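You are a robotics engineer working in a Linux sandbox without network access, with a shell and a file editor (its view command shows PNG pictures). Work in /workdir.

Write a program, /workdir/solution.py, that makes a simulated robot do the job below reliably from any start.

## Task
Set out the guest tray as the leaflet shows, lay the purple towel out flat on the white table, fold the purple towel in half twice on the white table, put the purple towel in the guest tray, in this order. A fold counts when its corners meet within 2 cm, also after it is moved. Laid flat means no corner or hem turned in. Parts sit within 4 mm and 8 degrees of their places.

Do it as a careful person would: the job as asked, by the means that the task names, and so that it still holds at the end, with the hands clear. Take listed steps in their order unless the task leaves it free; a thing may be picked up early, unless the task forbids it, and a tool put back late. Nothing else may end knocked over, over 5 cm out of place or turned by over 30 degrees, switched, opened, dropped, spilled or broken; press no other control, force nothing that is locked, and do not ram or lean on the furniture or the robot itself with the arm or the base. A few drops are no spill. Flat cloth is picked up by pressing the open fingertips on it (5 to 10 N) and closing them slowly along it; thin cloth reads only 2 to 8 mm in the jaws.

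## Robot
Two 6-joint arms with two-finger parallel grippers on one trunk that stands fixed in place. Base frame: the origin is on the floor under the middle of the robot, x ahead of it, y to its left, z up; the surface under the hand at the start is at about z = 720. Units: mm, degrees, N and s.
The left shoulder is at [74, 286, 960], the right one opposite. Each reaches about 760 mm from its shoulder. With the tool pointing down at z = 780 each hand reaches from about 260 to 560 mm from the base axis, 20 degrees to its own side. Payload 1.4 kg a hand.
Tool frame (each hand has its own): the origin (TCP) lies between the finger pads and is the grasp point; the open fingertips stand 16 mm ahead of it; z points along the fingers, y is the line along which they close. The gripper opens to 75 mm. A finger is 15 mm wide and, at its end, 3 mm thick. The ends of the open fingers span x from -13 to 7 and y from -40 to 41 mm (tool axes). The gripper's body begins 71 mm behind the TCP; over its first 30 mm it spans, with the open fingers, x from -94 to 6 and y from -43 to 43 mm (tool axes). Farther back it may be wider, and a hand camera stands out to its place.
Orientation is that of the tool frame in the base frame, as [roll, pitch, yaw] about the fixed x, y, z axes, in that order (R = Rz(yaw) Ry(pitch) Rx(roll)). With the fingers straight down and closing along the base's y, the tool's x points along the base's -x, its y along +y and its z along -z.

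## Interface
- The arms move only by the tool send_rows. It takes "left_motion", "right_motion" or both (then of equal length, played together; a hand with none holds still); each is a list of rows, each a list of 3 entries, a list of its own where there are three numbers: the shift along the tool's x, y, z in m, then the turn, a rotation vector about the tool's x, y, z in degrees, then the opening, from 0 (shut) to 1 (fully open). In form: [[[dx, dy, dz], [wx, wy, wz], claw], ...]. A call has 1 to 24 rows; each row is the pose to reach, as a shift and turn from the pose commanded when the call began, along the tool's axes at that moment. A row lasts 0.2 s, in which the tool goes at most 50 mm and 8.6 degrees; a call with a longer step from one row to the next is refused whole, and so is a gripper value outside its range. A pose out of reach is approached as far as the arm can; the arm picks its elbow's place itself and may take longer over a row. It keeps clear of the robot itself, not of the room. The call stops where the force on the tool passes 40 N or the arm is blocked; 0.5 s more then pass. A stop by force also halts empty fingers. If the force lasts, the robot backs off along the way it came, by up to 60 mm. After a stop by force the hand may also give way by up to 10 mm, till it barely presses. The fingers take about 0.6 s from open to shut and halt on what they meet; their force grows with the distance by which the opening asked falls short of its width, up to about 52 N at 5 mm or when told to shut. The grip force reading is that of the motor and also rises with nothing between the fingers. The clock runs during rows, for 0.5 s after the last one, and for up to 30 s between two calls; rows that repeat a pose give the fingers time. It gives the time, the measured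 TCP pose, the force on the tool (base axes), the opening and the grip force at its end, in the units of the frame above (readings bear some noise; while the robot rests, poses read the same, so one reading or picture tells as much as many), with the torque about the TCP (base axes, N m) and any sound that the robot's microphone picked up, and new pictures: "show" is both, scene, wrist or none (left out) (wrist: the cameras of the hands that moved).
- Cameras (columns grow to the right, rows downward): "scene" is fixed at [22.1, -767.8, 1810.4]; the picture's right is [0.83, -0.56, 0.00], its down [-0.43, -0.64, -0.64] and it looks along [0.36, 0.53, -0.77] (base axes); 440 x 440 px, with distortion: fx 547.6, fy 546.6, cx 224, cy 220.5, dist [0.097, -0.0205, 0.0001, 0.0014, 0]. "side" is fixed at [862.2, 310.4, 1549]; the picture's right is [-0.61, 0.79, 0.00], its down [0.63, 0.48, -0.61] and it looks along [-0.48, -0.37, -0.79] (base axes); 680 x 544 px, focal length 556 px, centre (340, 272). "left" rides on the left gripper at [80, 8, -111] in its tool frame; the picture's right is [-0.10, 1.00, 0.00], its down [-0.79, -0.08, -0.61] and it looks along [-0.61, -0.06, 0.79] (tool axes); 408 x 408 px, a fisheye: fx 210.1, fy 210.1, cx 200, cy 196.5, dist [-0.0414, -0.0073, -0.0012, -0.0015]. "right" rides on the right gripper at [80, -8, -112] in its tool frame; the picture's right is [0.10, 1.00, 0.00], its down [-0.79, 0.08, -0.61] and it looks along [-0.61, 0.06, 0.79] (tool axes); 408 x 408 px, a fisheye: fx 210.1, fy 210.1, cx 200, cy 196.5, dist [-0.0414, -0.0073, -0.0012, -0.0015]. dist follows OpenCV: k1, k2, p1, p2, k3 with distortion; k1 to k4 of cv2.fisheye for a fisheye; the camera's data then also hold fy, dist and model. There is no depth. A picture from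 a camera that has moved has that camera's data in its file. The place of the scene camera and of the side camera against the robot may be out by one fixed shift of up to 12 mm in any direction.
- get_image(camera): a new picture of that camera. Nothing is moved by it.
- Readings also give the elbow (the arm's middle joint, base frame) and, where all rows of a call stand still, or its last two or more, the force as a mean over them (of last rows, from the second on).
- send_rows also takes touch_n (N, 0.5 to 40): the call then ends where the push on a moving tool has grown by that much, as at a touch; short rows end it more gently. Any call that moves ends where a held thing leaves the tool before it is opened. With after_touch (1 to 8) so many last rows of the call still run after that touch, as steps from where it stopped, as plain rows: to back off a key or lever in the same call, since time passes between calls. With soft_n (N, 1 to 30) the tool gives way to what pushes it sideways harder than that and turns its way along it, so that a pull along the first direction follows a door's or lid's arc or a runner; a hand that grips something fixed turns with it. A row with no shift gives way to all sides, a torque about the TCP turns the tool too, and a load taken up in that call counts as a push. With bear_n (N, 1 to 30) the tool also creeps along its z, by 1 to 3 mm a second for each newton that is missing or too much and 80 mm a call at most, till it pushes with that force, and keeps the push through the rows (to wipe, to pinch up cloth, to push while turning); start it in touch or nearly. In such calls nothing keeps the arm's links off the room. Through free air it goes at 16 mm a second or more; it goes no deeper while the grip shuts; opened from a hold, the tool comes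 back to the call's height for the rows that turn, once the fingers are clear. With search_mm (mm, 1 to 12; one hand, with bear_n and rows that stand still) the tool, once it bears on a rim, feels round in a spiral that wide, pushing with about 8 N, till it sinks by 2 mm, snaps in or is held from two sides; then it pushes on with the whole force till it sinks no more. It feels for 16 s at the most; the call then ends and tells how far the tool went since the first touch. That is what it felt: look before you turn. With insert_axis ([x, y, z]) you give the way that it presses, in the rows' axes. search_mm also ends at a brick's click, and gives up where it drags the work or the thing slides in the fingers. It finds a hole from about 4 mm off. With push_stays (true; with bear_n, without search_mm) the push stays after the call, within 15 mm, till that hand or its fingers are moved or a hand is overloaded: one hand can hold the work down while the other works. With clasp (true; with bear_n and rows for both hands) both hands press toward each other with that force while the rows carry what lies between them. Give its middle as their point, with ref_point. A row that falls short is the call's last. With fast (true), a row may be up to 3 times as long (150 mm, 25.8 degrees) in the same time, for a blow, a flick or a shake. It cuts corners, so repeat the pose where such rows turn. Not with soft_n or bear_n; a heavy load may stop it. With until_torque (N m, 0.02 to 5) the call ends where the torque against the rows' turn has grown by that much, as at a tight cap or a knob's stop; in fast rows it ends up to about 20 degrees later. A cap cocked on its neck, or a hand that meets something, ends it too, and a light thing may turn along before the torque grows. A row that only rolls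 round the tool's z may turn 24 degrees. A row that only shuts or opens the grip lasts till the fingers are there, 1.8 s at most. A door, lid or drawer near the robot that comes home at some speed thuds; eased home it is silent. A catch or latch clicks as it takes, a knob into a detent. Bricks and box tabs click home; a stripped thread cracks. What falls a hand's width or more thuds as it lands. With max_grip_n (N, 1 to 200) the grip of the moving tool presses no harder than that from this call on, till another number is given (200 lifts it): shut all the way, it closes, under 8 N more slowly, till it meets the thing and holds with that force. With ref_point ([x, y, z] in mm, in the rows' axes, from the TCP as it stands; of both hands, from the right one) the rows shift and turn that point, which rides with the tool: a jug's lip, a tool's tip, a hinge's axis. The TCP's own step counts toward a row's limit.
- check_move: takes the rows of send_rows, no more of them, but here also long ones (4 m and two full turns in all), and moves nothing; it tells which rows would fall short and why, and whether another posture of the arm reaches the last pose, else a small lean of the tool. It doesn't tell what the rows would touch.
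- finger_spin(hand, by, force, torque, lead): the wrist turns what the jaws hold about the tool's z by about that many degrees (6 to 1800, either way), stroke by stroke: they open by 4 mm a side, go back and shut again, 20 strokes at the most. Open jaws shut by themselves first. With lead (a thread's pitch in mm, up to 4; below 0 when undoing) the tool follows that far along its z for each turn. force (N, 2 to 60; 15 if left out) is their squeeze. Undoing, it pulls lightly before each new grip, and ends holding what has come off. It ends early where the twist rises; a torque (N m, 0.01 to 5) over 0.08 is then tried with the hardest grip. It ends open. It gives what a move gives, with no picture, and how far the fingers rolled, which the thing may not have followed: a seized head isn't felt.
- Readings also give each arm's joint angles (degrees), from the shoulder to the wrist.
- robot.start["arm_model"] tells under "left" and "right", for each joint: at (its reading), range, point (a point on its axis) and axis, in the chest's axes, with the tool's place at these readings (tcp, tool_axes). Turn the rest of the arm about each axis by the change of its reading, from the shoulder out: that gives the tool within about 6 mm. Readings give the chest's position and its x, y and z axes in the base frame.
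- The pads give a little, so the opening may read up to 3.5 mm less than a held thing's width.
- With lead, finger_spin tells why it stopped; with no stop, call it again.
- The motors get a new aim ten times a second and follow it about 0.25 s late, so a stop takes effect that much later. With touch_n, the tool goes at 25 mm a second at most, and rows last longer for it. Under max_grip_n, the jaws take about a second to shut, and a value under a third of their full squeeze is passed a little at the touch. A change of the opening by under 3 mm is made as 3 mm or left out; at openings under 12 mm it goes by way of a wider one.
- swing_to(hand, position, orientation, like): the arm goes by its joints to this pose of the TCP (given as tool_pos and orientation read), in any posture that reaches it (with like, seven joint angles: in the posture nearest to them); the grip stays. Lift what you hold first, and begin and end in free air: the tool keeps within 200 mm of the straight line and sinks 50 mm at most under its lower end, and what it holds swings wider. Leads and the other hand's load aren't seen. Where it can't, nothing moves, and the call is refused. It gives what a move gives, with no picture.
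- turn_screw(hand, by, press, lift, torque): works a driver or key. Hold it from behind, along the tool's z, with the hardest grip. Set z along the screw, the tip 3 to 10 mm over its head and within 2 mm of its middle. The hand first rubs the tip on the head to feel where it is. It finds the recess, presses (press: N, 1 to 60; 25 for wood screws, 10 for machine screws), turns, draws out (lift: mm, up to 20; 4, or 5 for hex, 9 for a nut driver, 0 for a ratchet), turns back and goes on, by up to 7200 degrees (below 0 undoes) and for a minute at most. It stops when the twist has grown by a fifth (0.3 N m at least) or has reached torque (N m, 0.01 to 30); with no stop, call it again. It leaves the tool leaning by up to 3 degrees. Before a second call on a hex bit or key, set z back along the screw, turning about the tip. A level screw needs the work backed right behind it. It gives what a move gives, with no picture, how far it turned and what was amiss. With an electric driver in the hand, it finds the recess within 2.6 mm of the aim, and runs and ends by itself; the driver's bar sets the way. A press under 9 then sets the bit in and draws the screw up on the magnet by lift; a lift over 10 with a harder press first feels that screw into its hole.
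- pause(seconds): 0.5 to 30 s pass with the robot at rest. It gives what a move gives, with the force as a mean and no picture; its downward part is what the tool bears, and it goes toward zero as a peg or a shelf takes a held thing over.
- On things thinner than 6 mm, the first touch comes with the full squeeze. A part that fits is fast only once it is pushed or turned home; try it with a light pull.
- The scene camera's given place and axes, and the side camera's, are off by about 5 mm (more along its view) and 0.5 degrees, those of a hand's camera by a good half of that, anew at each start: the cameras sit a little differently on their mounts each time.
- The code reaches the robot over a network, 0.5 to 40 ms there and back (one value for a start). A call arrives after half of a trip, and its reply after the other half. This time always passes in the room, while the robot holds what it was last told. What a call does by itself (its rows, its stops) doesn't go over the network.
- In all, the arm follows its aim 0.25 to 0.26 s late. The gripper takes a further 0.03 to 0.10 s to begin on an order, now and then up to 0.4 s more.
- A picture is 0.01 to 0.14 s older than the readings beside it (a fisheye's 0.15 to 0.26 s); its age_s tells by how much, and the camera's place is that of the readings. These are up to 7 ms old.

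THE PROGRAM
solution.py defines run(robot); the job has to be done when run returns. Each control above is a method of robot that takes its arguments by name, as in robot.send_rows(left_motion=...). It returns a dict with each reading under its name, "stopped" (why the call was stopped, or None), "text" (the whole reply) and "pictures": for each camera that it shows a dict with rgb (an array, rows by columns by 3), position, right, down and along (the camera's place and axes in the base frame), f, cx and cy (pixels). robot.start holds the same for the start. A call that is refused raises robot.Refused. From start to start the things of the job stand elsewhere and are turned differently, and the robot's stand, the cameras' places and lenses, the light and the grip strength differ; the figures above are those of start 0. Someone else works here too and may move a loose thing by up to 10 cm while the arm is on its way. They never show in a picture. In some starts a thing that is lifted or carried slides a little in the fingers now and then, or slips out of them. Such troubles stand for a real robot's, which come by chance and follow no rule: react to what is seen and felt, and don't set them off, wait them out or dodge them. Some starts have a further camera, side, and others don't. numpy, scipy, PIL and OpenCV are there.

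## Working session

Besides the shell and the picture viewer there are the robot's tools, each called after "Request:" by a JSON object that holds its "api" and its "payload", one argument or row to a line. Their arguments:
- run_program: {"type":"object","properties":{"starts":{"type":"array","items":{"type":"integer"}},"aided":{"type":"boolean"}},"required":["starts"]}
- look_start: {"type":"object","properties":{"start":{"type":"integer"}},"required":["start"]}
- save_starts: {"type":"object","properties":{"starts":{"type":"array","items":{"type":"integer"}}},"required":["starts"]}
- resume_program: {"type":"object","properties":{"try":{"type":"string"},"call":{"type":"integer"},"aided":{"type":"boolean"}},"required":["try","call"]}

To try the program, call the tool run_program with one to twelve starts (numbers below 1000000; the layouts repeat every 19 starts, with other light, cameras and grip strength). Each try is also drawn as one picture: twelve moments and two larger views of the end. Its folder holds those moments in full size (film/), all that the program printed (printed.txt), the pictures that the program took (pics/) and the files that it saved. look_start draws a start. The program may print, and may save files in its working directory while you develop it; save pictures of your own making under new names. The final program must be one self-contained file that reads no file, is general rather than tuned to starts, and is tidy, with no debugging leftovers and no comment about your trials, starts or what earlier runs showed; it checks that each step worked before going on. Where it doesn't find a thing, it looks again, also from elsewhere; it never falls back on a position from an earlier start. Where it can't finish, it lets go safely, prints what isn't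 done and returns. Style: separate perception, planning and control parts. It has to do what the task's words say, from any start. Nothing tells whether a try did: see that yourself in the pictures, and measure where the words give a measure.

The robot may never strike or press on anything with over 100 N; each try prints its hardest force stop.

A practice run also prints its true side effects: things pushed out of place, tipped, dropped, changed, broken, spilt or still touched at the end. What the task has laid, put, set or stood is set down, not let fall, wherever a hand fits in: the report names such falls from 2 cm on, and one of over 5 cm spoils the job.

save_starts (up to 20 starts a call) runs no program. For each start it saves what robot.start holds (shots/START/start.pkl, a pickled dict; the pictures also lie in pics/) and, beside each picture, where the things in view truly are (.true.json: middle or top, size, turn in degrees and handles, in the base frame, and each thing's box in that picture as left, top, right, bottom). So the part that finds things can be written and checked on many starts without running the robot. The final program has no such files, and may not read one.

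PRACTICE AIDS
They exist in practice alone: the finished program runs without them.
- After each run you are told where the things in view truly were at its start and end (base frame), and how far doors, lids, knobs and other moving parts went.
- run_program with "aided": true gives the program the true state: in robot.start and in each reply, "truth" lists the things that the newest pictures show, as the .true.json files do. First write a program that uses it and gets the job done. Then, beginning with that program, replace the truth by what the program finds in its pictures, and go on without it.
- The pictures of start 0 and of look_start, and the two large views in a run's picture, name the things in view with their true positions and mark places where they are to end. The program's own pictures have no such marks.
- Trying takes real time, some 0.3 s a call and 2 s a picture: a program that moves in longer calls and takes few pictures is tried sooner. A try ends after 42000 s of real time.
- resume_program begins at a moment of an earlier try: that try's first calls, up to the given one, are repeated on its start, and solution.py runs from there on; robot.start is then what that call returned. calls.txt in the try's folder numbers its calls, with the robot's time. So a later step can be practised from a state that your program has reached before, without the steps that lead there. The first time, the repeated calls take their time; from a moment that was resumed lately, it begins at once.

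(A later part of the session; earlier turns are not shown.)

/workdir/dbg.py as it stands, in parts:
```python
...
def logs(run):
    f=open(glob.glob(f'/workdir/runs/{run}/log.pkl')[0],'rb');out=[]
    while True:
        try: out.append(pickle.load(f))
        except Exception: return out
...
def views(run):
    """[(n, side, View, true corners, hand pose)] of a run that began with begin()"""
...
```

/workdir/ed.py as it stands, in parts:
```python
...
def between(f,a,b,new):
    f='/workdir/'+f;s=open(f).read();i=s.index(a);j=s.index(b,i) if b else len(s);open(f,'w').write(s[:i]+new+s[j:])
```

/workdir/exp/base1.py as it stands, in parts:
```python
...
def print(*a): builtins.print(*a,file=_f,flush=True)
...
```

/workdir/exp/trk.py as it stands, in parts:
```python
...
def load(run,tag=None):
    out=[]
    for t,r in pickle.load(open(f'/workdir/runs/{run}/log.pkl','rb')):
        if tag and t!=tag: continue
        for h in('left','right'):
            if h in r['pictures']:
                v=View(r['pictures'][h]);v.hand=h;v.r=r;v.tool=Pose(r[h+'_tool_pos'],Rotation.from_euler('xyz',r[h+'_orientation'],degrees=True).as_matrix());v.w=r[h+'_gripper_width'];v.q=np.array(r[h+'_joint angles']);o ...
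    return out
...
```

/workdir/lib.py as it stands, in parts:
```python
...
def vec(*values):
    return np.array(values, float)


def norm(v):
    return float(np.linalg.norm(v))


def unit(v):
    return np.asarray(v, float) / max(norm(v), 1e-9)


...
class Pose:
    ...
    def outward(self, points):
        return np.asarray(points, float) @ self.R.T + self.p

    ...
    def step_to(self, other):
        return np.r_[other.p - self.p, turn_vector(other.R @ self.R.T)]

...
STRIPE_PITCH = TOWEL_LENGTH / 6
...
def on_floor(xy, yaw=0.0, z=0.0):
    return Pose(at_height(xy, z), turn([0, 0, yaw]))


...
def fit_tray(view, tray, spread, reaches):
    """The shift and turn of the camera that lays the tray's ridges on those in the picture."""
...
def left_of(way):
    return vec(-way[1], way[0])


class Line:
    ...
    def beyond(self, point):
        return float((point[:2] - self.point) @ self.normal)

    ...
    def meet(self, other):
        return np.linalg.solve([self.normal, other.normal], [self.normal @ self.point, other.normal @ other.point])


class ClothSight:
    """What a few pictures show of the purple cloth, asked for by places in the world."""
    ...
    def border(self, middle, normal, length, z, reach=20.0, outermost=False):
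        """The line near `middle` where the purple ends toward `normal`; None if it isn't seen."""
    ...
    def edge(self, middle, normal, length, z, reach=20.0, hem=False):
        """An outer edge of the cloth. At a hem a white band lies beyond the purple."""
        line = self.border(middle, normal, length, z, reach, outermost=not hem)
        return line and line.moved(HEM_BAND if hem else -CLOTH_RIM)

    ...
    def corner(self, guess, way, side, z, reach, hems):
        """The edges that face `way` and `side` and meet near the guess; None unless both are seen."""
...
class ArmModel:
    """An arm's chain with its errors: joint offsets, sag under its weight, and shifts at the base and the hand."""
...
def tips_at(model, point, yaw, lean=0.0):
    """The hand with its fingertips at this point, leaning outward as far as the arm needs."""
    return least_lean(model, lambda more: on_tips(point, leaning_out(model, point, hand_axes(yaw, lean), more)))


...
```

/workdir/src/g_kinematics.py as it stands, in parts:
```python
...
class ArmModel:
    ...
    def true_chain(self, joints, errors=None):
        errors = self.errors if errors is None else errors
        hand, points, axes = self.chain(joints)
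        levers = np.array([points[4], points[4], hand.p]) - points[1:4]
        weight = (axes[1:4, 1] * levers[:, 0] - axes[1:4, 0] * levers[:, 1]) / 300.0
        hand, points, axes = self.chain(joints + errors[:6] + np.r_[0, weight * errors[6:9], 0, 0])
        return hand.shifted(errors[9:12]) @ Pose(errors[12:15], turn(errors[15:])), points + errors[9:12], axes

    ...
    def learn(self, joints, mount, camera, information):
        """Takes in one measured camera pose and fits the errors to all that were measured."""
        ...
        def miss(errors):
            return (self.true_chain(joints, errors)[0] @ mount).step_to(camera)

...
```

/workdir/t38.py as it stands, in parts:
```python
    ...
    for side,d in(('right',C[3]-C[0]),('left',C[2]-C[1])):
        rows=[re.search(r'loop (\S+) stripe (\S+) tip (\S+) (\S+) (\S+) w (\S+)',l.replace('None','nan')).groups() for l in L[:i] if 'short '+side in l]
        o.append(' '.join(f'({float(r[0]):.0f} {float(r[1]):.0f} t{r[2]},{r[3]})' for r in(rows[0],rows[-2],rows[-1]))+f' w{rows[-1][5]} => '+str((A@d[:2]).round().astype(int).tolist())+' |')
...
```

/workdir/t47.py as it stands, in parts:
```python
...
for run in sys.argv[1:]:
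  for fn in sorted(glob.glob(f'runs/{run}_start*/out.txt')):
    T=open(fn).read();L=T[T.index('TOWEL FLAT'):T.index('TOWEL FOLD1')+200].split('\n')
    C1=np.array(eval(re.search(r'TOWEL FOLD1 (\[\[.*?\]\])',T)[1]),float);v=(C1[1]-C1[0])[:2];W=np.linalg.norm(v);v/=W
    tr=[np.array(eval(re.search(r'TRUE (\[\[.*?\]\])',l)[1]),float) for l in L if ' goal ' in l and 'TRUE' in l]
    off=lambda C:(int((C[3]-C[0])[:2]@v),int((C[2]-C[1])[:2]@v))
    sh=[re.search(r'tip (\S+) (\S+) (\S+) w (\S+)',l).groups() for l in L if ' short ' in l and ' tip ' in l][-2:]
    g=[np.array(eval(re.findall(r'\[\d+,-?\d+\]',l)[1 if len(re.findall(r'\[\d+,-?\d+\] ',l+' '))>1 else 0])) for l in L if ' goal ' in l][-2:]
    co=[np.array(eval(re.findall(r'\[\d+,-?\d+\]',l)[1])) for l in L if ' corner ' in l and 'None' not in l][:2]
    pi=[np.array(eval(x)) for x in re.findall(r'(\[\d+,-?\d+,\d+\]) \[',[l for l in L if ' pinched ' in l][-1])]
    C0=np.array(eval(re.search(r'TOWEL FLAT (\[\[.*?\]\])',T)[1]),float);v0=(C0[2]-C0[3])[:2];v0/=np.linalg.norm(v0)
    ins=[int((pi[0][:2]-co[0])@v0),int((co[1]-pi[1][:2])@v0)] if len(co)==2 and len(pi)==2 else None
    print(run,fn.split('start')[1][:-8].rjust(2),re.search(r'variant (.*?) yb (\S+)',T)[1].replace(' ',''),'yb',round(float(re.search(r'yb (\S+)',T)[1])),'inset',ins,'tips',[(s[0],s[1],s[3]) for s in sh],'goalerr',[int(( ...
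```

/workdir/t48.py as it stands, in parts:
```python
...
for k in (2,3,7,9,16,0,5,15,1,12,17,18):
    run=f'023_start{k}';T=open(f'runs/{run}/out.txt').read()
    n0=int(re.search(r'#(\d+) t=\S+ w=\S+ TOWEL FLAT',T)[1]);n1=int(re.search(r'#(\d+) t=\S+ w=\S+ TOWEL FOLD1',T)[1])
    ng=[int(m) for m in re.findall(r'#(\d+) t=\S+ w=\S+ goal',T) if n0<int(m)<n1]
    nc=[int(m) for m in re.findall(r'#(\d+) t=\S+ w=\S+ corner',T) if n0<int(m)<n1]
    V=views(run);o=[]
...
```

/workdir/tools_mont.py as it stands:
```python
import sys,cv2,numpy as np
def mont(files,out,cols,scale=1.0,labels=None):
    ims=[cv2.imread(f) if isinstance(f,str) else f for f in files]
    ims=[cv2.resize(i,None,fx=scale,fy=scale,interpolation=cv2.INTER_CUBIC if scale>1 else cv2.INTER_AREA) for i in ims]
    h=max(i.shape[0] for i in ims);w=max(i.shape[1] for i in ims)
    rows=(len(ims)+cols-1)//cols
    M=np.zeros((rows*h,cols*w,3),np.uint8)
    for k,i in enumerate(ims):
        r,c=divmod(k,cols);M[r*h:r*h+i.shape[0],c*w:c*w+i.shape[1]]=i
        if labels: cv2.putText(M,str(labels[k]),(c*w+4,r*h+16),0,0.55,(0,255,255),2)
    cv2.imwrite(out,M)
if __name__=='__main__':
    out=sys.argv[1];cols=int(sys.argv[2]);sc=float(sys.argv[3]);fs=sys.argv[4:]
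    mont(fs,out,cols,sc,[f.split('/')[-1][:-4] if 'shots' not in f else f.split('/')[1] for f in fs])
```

View /workdir/tmp/a.png

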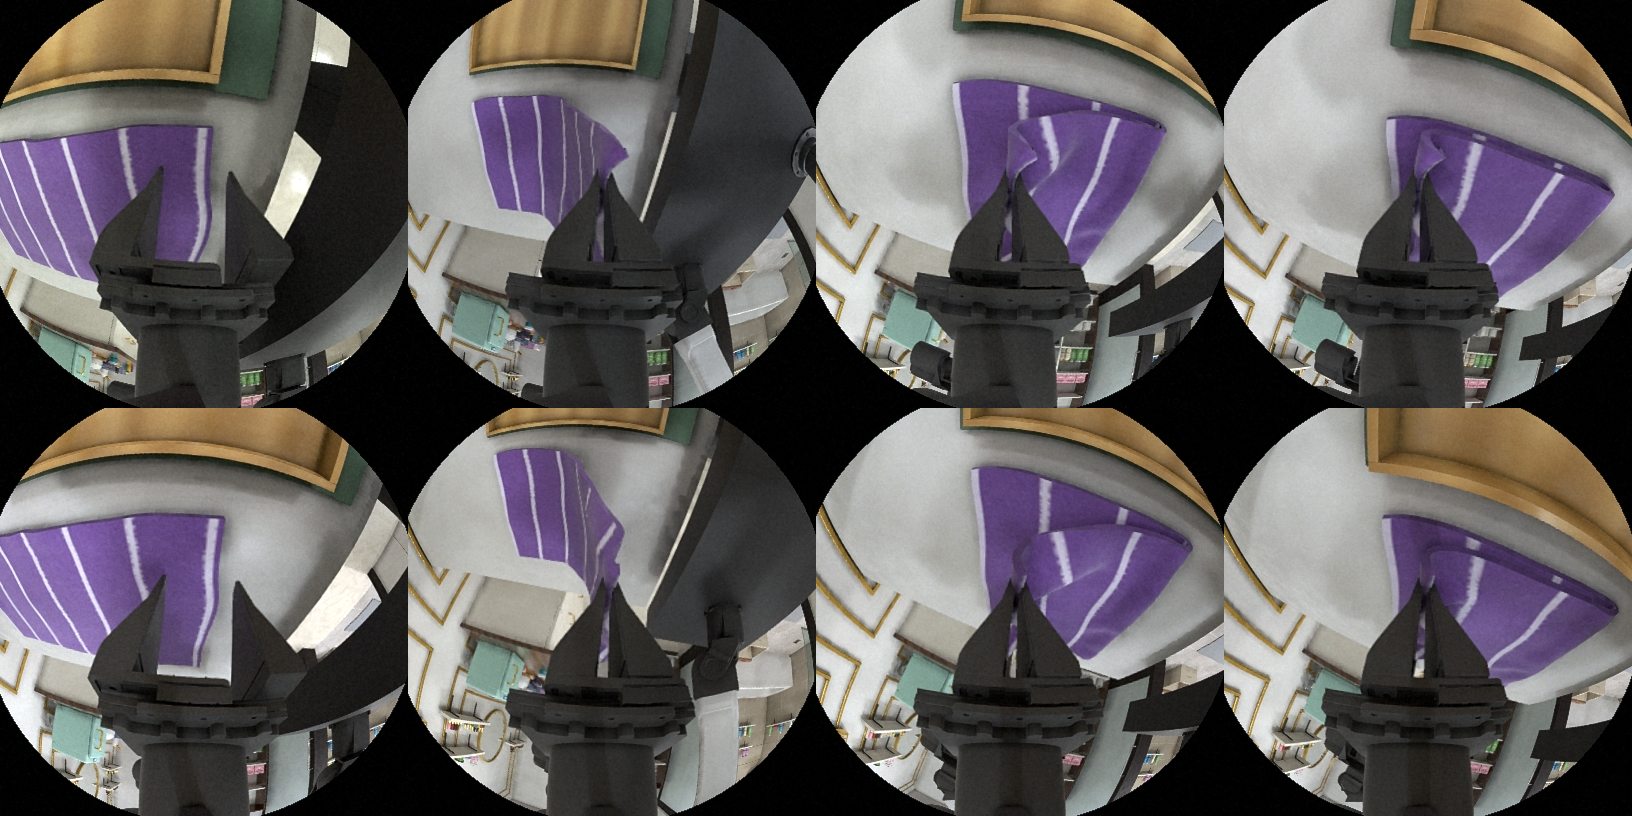

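```bash
cd /workdir; cat > t49.py <<'E'
from dbg import *
import re,sys,glob
def pitch(v,corner,way,sd):
    s=ClothSight(v);L=s.corner(corner,way,sd,722.5,22.0,(True,False))
    if L is None: return None
    c=L[0].meet(L[1]);inside=c-sd*22
    a=s.edge(inside,L[0].normal,30.,724.5,10.,True);b=s.border(inside-way*(STRIPE_PITCH-4),-way,30.,724.5,14.)
    return None if a is None or b is None else a.beyond(inside)*-1-b.beyond(inside)
for run0 in sys.argv[1:]:
  for d in sorted(glob.glob(f'runs/{run0}_start*')):
    run=d[5:];T=open(f'runs/{run}/out.txt').read()
    n0=int(re.search(r'#(\d+) t=\S+ w=\S+ TOWEL FLAT',T)[1]);n1=int(re.search(r'#(\d+) t=\S+ w=\S+ TOWEL FOLD1',T)[1])
    ng=[int(m) for m in re.findall(r'#(\d+) t=\S+ w=\S+ goal',T) if n0<int(m)<n1]
    nc=[int(m) for m in re.findall(r'#(\d+) t=\S+ w=\S+ corner',T) if n0<int(m)<n1]
    tray=on_floor([t for t in logs(run)[0][2]['truth'] if 'tray' in t['name']][0]['centre']);o=[]
    V=[x for x in views(run) if x[1]=='right' and x[0] in nc+ng]
    for n,side,v,C,hand in V[:3]+V[-1:]:
        i=0 if n in ng else 3
        way=left_of(unit((C[0]-C[1])[:2]))*(1 if n in ng else -1);sd=unit((C[0]-C[1])[:2])
        p=pitch(v,C[i,:2],way,sd);h=v.camera.p[2]-724
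        fit=fit_tray(v,tray,vec(6,6,6,1.2,1.2,1.2),(9,7,5,3,2,2))
        L=ClothSight(v).corner(C[i,:2],way,sd,722.5,22.0,(True,False))
        o.append(f"| e{L and round((L[0].meet(L[1])-C[i,:2])@sd)} p{p and round(p,1)} h{h:.0f} n{fit.agreeing} {np.round(fit.values[1:3]).astype(int)}")
    print(run[-2:],re.search(r'pressed \[\d+,-?\d+,(\d+)\] \[\S+,(\S+)\]',T[T.index('TOWEL FLAT'):]).groups(),*o)
E
python t49.py 023
```

```text
Traceback (most recent call last):
  File "/workdir/t49.py", line 15, in <module>
    tray=on_floor([t for t in logs(run)[0][2]['truth'] if 'tray' in t['name']][0]['centre']);o=[]
                  ~~~~~~~~~~~~~~~~~~~~~~~~~~~~~~~~~~~~~~~~~~~~~~~~~~~~~~~~~~~~~~~^^^^^^^^^^
KeyError: 'centre'
```

```bash
cd /workdir; sed -i "s/if 'tray' in t\['name'\]/if t['name']=='bamboo guest tray'/" t49.py; python t49.py 023
```

```text
t0 ('721', '10') | e-5 p64.8 h155 n29 [-3  1] | e-8 pNone h330 n49 [-3  0] | e4 pNone h161 n2 [2 0] | e8 pNone h112 n9 [5 0]
t1 ('718', '11') | e-4 p63.7 h164 n36 [-2  1] | e-8 pNone h332 n55 [-3  5] | e8 pNone h161 n4 [5 0] | e12 pNone h112 n3 [0 0]
12 ('719', '8') | e-4 p63.8 h157 n39 [-2  1] | e-7 p61.7 h342 n66 [-4  6] | e8 p62.7 h179 n33 [ 4 -1] | e12 p68.9 h133 n7 [ 0 -1]
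15 ('724', '11') | e-7 p65.9 h161 n19 [-2  0] | e-7 pNone h344 n49 [-2  0] | e1 p65.6 h184 n0 [0 0] | e2 p65.0 h129 n0 [0 0]
16 ('717', '10') | e0 p63.2 h138 n26 [1 2] | e-7 pNone h317 n43 [-3  0] | e11 p62.4 h152 n2 [0 0] | e16 p66.9 h106 n5 [0 1]
17 ('720', '9') | e-2 p64.4 h161 n24 [0 0] | e-5 pNone h343 n52 [-2  2] | e5 p64.5 h184 n0 [0 0] | e8 p64.8 h136 n0 [0 0]
18 ('721', '11') | e-5 p65.0 h143 n27 [-1  0] | e-6 pNone h311 n37 [-2  0] | e7 pNone h141 n0 [0 0] | e11 pNone h88 n1 [0 0]
t2 ('721', '8') | e-7 p64.5 h161 n33 [-3  0] | e-5 pNone h329 n66 [-3  4] | e7 pNone h178 n27 [ 3 -1] | e11 pNone h126 n19 [6 0]
t3 ('723', '10') | e-5 p66.3 h157 n12 [-1  0] | e-4 pNone h344 n51 [-1  0] | e2 pNone h187 n0 [0 0] | e2 p54.4 h138 n0 [0 0]
t5 ('721', '11') | e-4 p65.3 h165 n28 [-1  0] | e-2 pNone h346 n51 [-1 -2] | e1 p65.4 h186 n23 [0 0] | e1 p56.6 h136 n9 [0 0]
t7 ('721', '12') | e-2 p64.0 h138 n22 [0 0] | e-4 pNone h303 n15 [0 0] | e7 pNone h141 n1 [ 0 -1] | e11 pNone h95 n3 [0 0]
t9 ('722', '10') | e-5 p65.7 h149 n13 [-2  0] | e-9 pNone h323 n25 [-3 -1] | e4 pNone h146 n2 [4 0] | e7 pNone h95 n21 [5 2]
```

```bash
cd /workdir; cat > t50.py <<'E'
import sys,re,glob,numpy as np
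np.set_printoptions(precision=2,suppress=True,linewidth=200)
D=[]
for run in sys.argv[1:]:
  for fn in sorted(glob.glob(f'runs/{run}_start*/out.txt')):
    T=open(fn).read();L=T[T.index('TOWEL FLAT'):T.index('TOWEL FOLD1')+200].split('\n')
    C1=np.array(eval(re.search(r'TOWEL FOLD1 (\[\[.*?\]\])',T)[1]),float);v=(C1[1]-C1[0])[:2];W=np.linalg.norm(v);v/=W;u=np.array([v[1],-v[0]])
    sh=[list(map(float,re.search(r'tip (\S+) (\S+) (\S+) w (\S+)',l).groups())) for l in L if ' short ' in l and ' tip ' in l][-2:]
    st=[re.search(r'stripe (\S+)',l)[1] for l in L if ' short ' in l and ' tip ' in l][-2:]
    gl=[np.array(eval(re.findall(r'\[\d+,-?\d+\]',l.split('TRUE')[0])[-1])) for l in L if ' goal ' in l]
    co=[np.array(eval(re.findall(r'\[\d+,-?\d+\]',l)[1])) for l in L if ' corner ' in l and 'None' not in l.split('TRUE')[0]][:2]
    pr=[np.array(eval(x)) for x in re.findall(r'(\[\d+,-?\d+,\d+\]) \[',[l for l in L if ' pressed ' in l][0])]
    pi=[np.array(eval(x)) for x in re.findall(r'(\[\d+,-?\d+,\d+\]) \[',[l for l in L if ' pinched ' in l][-1])]
    C0=np.array(eval(re.search(r'TOWEL FLAT (\[\[.*?\]\])',T)[1]),float);v0=(C0[2]-C0[3])[:2];v0/=np.linalg.norm(v0)
    if len(co)<2 or len(pi)<2: continue
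    yb=float(re.search(r'yb (\S+)',T)[1])
    ins=[(pi[0][:2]-co[0])@v0,(co[1]-pi[1][:2])@v0];act=[(C1[3]-C1[0])[:2]@v,-(C1[2]-C1[1])[:2]@v];au=[(C1[3]-C1[0])[:2]@u,(C1[2]-C1[1])[:2]@u]
    D.append([act[0]-(sh[0][1]-ins[0]),act[1]-(sh[1][1]-ins[1]),yb,pr[0][2]-721,pr[1][2]-721,(gl[-2]-gl[2])@v,(gl[-1]-gl[3])@v,sh[0][1]-ins[0]+sh[1][1]-ins[1],sh[0][3],sh[1][3],au[0],au[1],sh[0][0],sh[1][0],*[float(s) if s!='None' else np.nan for s in st],sh[0][2]-720,int(run)*100+int(fn.split('start')[1][:-8])%19])
D=np.array(D);names='lossR lossL yb zR zL shR shL squeeze wR wL uR uL tipR tipL stR stL hR id'.split();c={n:D[:,i] for i,n in enumerate(names)}
ok=(np.abs(c['uL'])<20)&(np.abs(c['uR'])<30);print(len(D),ok.sum())
def reg(y,*xs):
    A=np.c_[np.ones(len(D)),*[c[x] for x in xs]];g=ok&~np.isnan(A).any(1);b=np.linalg.lstsq(A[g],c[y][g],rcond=None)[0];r=c[y][g]-A[g]@b
    print(y,xs,b,'sd',round(np.sqrt((r**2).sum()/(g.sum()-A.shape[1])),1),g.sum())
for xs in ((),('yb',),('zR',),('shR',),('squeeze',),('wR',),('yb','zR'),('yb','zR','squeeze'),('shR','zR','squeeze'),('yb','zR','shR','squeeze','wR')): reg('lossR',*xs)
for xs in ((),('zL',),('squeeze',),('shL',),('wL',),('zL','squeeze')): reg('lossL',*xs)
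for xs in ((),('tipR',),('stR',),('zR',),('wR',),('hR',),('tipR','wR'),('stR','zR'),('stR','tipR','zR','wR')): reg('uR',*xs)
for xs in ((),('tipL',),('stL',),('zL',),('stL','zL')): reg('uL',*xs)
print(D[:,[-1,0,1,2,3,8,10,11,12,14,16]].round(0).astype(int)[ok].T)
E
python t50.py 021 022 023 2>&1 | cut -c1-200
```

```text
36 34
lossR () [-8.47] sd 5.6 34
lossR ('yb',) [-7.3  -0.06] sd 3.8 34
lossR ('zR',) [-8.13  1.29] sd 5.0 34
lossR ('shR',) [-1.58  1.99] sd 4.6 34
lossR ('squeeze',) [-5.41 -0.16] sd 5.5 34
lossR ('wR',) [-20.72   3.15] sd 5.7 34
lossR ('yb', 'zR') [-7.31 -0.05  0.35] sd 3.8 34
lossR ('yb', 'zR', 'squeeze') [-6.61 -0.05  0.31 -0.04] sd 3.9 34
lossR ('shR', 'zR', 'squeeze') [-2.61  1.57  0.56 -0.01] sd 4.7 34
lossR ('yb', 'zR', 'shR', 'squeeze', 'wR') [-8.56 -0.05  0.24  0.41 -0.02  0.77] sd 4.0 34
lossL () [5.62] sd 5.2 34
lossL ('zL',) [5.14 0.56] sd 5.2 34
lossL ('squeeze',) [10.48 -0.25] sd 4.8 34
lossL ('shL',) [ 4.76 -1.2 ] sd 4.1 34
lossL ('wL',) [-2.55  2.77] sd 5.3 34
lossL ('zL', 'squeeze') [10.    0.27 -0.24] sd 4.9 34
uR () [2.54] sd 6.0 34
uR ('tipR',) [23.54 -0.56] sd 3.0 34
uR ('stR',) [ 1.19 -1.23] sd 4.2 34
uR ('zR',) [2.97 1.62] sd 5.1 34
uR ('wR',) [ 6.33 -0.97] sd 6.1 34
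uR ('hR',) [-7.72  0.45] sd 5.8 34
uR ('tipR', 'wR') [12.25 -0.57  2.95] sd 3.0 34
uR ('stR', 'zR') [ 1.65 -1.16  1.46] sd 3.0 34
uR ('stR', 'tipR', 'zR', 'wR') [-11.28  -0.75  -0.27   0.94   5.99] sd 2.5 34
uL () [2.69] sd 3.6 34
uL ('tipL',) [ 9.89 -0.25] sd 3.4 34
uL ('stL',) [ 7.27 -0.92] sd 2.7 34
uL ('zL',) [1.89 0.94] sd 3.3 34
uL ('stL', 'zL') [ 6.55 -0.94  1.  ] sd 2.0 34
[[2100 2101 2112 2115 2116 2117 2102 2103 2105 2107 2109 2200 2201 2215 2216 2217 2218 2202 2203 2205 2207 2209 2300 2301 2312 2315 2316 2317 2318 2302 2303 2305 2307 2309]
 [  -9  -13   -3   -6  -13   -1   -9   -2   -3  -17  -14  -15  -12   -1  -15   -7   -9   -5    0  -10  -15   -8  -10  -14   -9    1   -5   -9  -19   -8    1   -4  -18   -6]
 [   8    8    7    7    3   13    4    8    8    5   12   -1   14    6    6   -6    8    4    2   15    6   10    0    0   15   11    3   -5   -1    1    6    5    3    6]
 [  51   51    1  -49  101  -49    1  -99  -49  101  101   51   51  -49  101  -49  101    1  -99  -49  101  101   51   51    1  -49  101  -49  101    1  -99  -49  101  101]
 [   1   -3   -3    4   -4    0   -1    3    1    0    0   -1   -1    3   -4    0   -1   -1    2   -1    0    1    0   -3   -2    3   -4   -1    0    0    2    0    0    1]
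 [   4    4    4    4    4    4    4    4    4    4    4    4    4    4    4    4    4    4    4    4    4    4    4    4    4    4    4    4    4    4    4    4    4    4]
 [   3   -4   -1   -2   -2    5   -2    5    9   -2    0    3    8    8   -5    7    3   -3   18    4   -3    7    9   -6   -5    6   -3    2   -2    5   16   11   -2   -1]
 [  -2   -2    0   -2   -1    4   -4    4    4    5    4    5    4    6   -2    5    0    5    4    6    2    6    6   -4    5    5    3    5   -4    8   10    3    5    0]
 [  38   50   52   49   46   34   54   29   32   35   36   36   29   31   48   30   33   45   22   30   41   38   26   54   49   32   41   37   40   32   19   25   33   43]
 [  -1    2    1    6   -1    0   -3    1   -3    0    0   -1   -8   -2   -1    0   -3    5   -6   -3    2   -3   -7    2    2    2    0    3    1   -4   -9   -7   -3    3]
 [  24   26   30   24   14   20   19   17   24   22   27   23   29   23   21   19   21   24   25   25   23   23   27   16   21   20   23   25   22   18   29   28   29   22]]
```

```bash
cd /workdir; cat >> t50.py <<'E'
E2=[]
for run in sys.argv[1:]:
  for fn in sorted(glob.glob(f'runs/{run}_start*/out.txt')):
    T=open(fn).read();L=T[T.index('TOWEL FLAT'):T.index('TOWEL FOLD1')+200].split('\n')
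    i=int(run)*100+int(fn.split('start')[1][:-8])%19
    if i not in c['id']: continue
    S=[l for l in L if ' short ' in l and ' tip ' in l][-4:-2]
    E2.append([float(x) if x!='None' else np.nan for l in S for x in re.search(r'loop (\S+) stripe (\S+) tip (\S+)',l).groups()])
E2=np.array(E2)
for k,n in enumerate('loR saR taR loL saL taL'.split()): c[n]=E2[:,k]
c['onR']=c['taR']-c['tipR'];c['onL']=c['taL']-c['tipL']
print('arc',{n:(round(np.nanmean(c[n][ok]),1),round(np.nanstd(c[n][ok]),1)) for n in 'loR saR taR onR loL saL taL onL'.split()})
for xs in (('onR','saR','zR'),('onR','saR','zR','taR'),('onR','loR','zR','taR'),('onR','loR','saR','zR','taR'),('onR','saR','zR','taR','yb')): reg('uR',*xs)
for xs in (('onL','saL','zL'),('onL','saL','zL','taL'),('onL','loL','zL','taL'),('onL','loL','saL','zL','taL')): reg('uL',*xs)
E
python t50.py 021 022 023 2>&1 | tail -10 | cut -c1-300; cat > t51.py <<'E'
from lib import *
import pickle
s=pickle.load(open('shots/2/start.pkl','rb'));m=ArmModel(s,'right')
for yb in (-100,-50,0,50,100):
    r=float(np.clip(20,yb+45,yb+100))
    print(yb,[round(math.degrees(math.acos(-tips_at(m,vec(x,r+y,z),90).R[2,2]))) for x,y,z in((270,30,721),(460,50,740),(460,50,780))])
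E
python t51.py
```

```text
arc {'loR': (np.float64(6.3), np.float64(7.3)), 'saR': (np.float64(3.1), np.float64(2.4)), 'taR': (np.float64(54.4), np.float64(7.7)), 'onR': (np.float64(17.0), np.float64(4.0)), 'loL': (np.float64(4.7), np.float64(2.9)), 'saL': (np.float64(7.5), np.float64(2.1)), 'taL': (np.float64(42.6), np.float6
uR ('onR', 'saR', 'zR') [-8.14  0.71 -0.33  1.35] sd 4.6 34
uR ('onR', 'saR', 'zR', 'taR') [18.53  0.69 -0.27  0.39 -0.49] sd 3.0 34
uR ('onR', 'loR', 'zR', 'taR') [20.26  0.44  0.19  0.02 -0.49] sd 3.0 34
uR ('onR', 'loR', 'saR', 'zR', 'taR') [18.    0.61  0.29 -0.59 -0.22 -0.48] sd 2.8 34
uR ('onR', 'saR', 'zR', 'taR', 'yb') [20.94  0.59 -0.4  -0.01 -0.49 -0.03] sd 2.6 34
uL ('onL', 'saL', 'zL') [ 0.51  0.67 -1.03  0.9 ] sd 2.3 34
uL ('onL', 'saL', 'zL', 'taL') [ 4.11  0.71 -1.02  0.75 -0.1 ] sd 2.3 34
uL ('onL', 'loL', 'zL', 'taL') [-1.32  0.58 -0.05  0.7  -0.1 ] sd 3.2 34
uL ('onL', 'loL', 'saL', 'zL', 'taL') [ 4.21  0.71  0.02 -1.03  0.74 -0.1 ] sd 2.3 34
-100 [0, 11, 11]
-50 [0, 14, 14]
0 [0, 18, 19]
50 [0, 26, 27]
100 [10, 36, 36]
```

```bash
cd /workdir; cat ed.py; cat > tmp/e.py <<'E'
from ed import *
between('src/g_kinematics.py','    def learn(self, joints, mount, camera, information):','        self.sightings.append(newest)','''    def learn(self, joints, mount, camera, information):
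        """Takes in a camera pose that a picture has shown."""
        covariance = 0.5 * np.linalg.inv(information + 1e-5 * np.eye(6)) + self.UNEXPLAINED
        weight = np.linalg.cholesky(np.linalg.inv(covariance)).T
        self._refit(lambda errors: weight @ (self.true_chain(joints, errors)[0] @ mount).step_to(camera))

    def learn_height(self, joints, point, z):
        """Takes in the height at which a point of the hand has touched."""
        self._refit(lambda errors: (z - self.true_chain(joints, errors)[0].outward([point])[:, 2]) / 0.7)

    def _refit(self, miss):
        steps = 0.05 * np.eye(len(self.errors))
        for _ in range(3):
            here = miss(self.errors)
            slopes = np.stack([(here - miss(self.errors + step)) / 0.05 for step in steps], axis=1)
            newest = (slopes, here + slopes @ self.errors)
            rows = np.vstack([s[0] for s in self.sightings + [newest]] + [np.diag(1 / self.SPREAD)])
            sides = np.concatenate([s[1] for s in self.sightings + [newest]] + [self.USUAL / self.SPREAD])
            self.errors = np.linalg.lstsq(rows, sides, rcond=None)[0]
''')
E
PYTHONPATH=$PYTHONPATH python tmp/e.py; tail -25 src/g_kinematics.py | head -30; grep -n "pressed" runs/023_start{2,16,5,9,3}/out.txt | cut -d' ' -f4- | head -40
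```

```text
def sub(f,a,b,c=1):
    f='/workdir/'+f;s=open(f).read();assert s.count(a)>=1,(f,a);open(f,'w').write(s.replace(a,b) if c==0 else s.replace(a,b,c))
def between(f,a,b,new):
    f='/workdir/'+f;s=open(f).read();i=s.index(a);j=s.index(b,i) if b else len(s);open(f,'w').write(s[:i]+new+s[j:])
        """Joint angles that agree with the finer reading of the tool's pose."""
        rough = np.array(readings[side + "_joint angles"], float)[self.moving]
        fine = self.solve(read_pose(readings, side), rough, self.chain)
        return rough if fine is None else fine

    def learn(self, joints, mount, camera, information):
        """Takes in a camera pose that a picture has shown."""
        covariance = 0.5 * np.linalg.inv(information + 1e-5 * np.eye(6)) + self.UNEXPLAINED
        weight = np.linalg.cholesky(np.linalg.inv(covariance)).T
        self._refit(lambda errors: weight @ (self.true_chain(joints, errors)[0] @ mount).step_to(camera))

    def learn_height(self, joints, point, z):
        """Takes in the height at which a point of the hand has touched."""
        self._refit(lambda errors: (z - self.true_chain(joints, errors)[0].outward([point])[:, 2]) / 0.7)

    def _refit(self, miss):
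        steps = 0.05 * np.eye(len(self.errors))
        for _ in range(3):
            here = miss(self.errors)
            slopes = np.stack([(here - miss(self.errors + step)) / 0.05 for step in steps], axis=1)
            newest = (slopes, here + slopes @ self.errors)
            rows = np.vstack([s[0] for s in self.sightings + [newest]] + [np.diag(1 / self.SPREAD)])
            sides = np.concatenate([s[1] for s in self.sightings + [newest]] + [self.USUAL / self.SPREAD])
            self.errors = np.linalg.lstsq(rows, sides, rcond=None)[0]
        self.sightings.append(newest)
pressed [481,277,718] [1,-1,8] |
pressed [299,108,722] [1,1,8] |
pressed [230,66,721] [0,0,8] | [218,289,722] [-4,2,17] |
pressed [465,191,722] [0,0,6] |
pressed [357,219,724] [1,0,7] |
pressed [281,68,725] [0,-4,16] | [301,247,721] [-1,2,8] |
pressed [407,164,728] [-1,1,9] |
pressed [416,164,736] [-2,1,10] |
pressed [405,152,728] [0,-2,15] |
pressed [419,147,735] [-1,1,8] |
pressed [425,151,724] [0,0,11] |
pressed [431,149,730] [0,-1,6] |
pressed [612,300,720] [-2,0,7] |
pressed [439,331,719] [0,1,8] |
pressed [289,165,717] [0,3,10] | [272,398,720] [-1,0,10] |
pressed [458,276,722] [-2,0,6] |
pressed [342,303,724] [-2,0,9] |
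pressed [296,156,721] [0,-2,12] | [298,343,722] [-1,0,6] |
pressed [293,166,721] [-1,-2,13] |
pressed [289,169,722] [-2,-5,11] |
pressed [412,224,727] [0,0,9] |
pressed [415,226,731] [-1,1,7] |
pressed [402,225,725] [0,-1,13] |
pressed [406,225,732] [0,1,6] |
pressed [405,231,728] [1,0,11] |
pressed [408,230,732] [1,0,7] |
pressed [593,121,719] [1,0,9] |
pressed [448,227,720] [1,-1,8] |
pressed [283,46,721] [0,-1,11] | [268,270,721] [-2,2,13] |
pressed [473,157,722] [-1,-1,6] |
pressed [362,189,725] [-1,-2,10] |
pressed [293,30,724] [-2,-5,14] | [288,217,721] [-2,3,11] |
pressed [285,41,724] [0,-4,17] |
pressed [288,48,725] [1,-4,16] |
pressed [426,209,728] [-2,1,10] |
pressed [430,205,732] [0,-1,8] |
pressed [431,209,727] [-1,0,12] |
pressed [438,209,732] [-2,1,8] |
pressed [442,199,727] [1,2,9] |
pressed [446,197,733] [0,0,8] |
```

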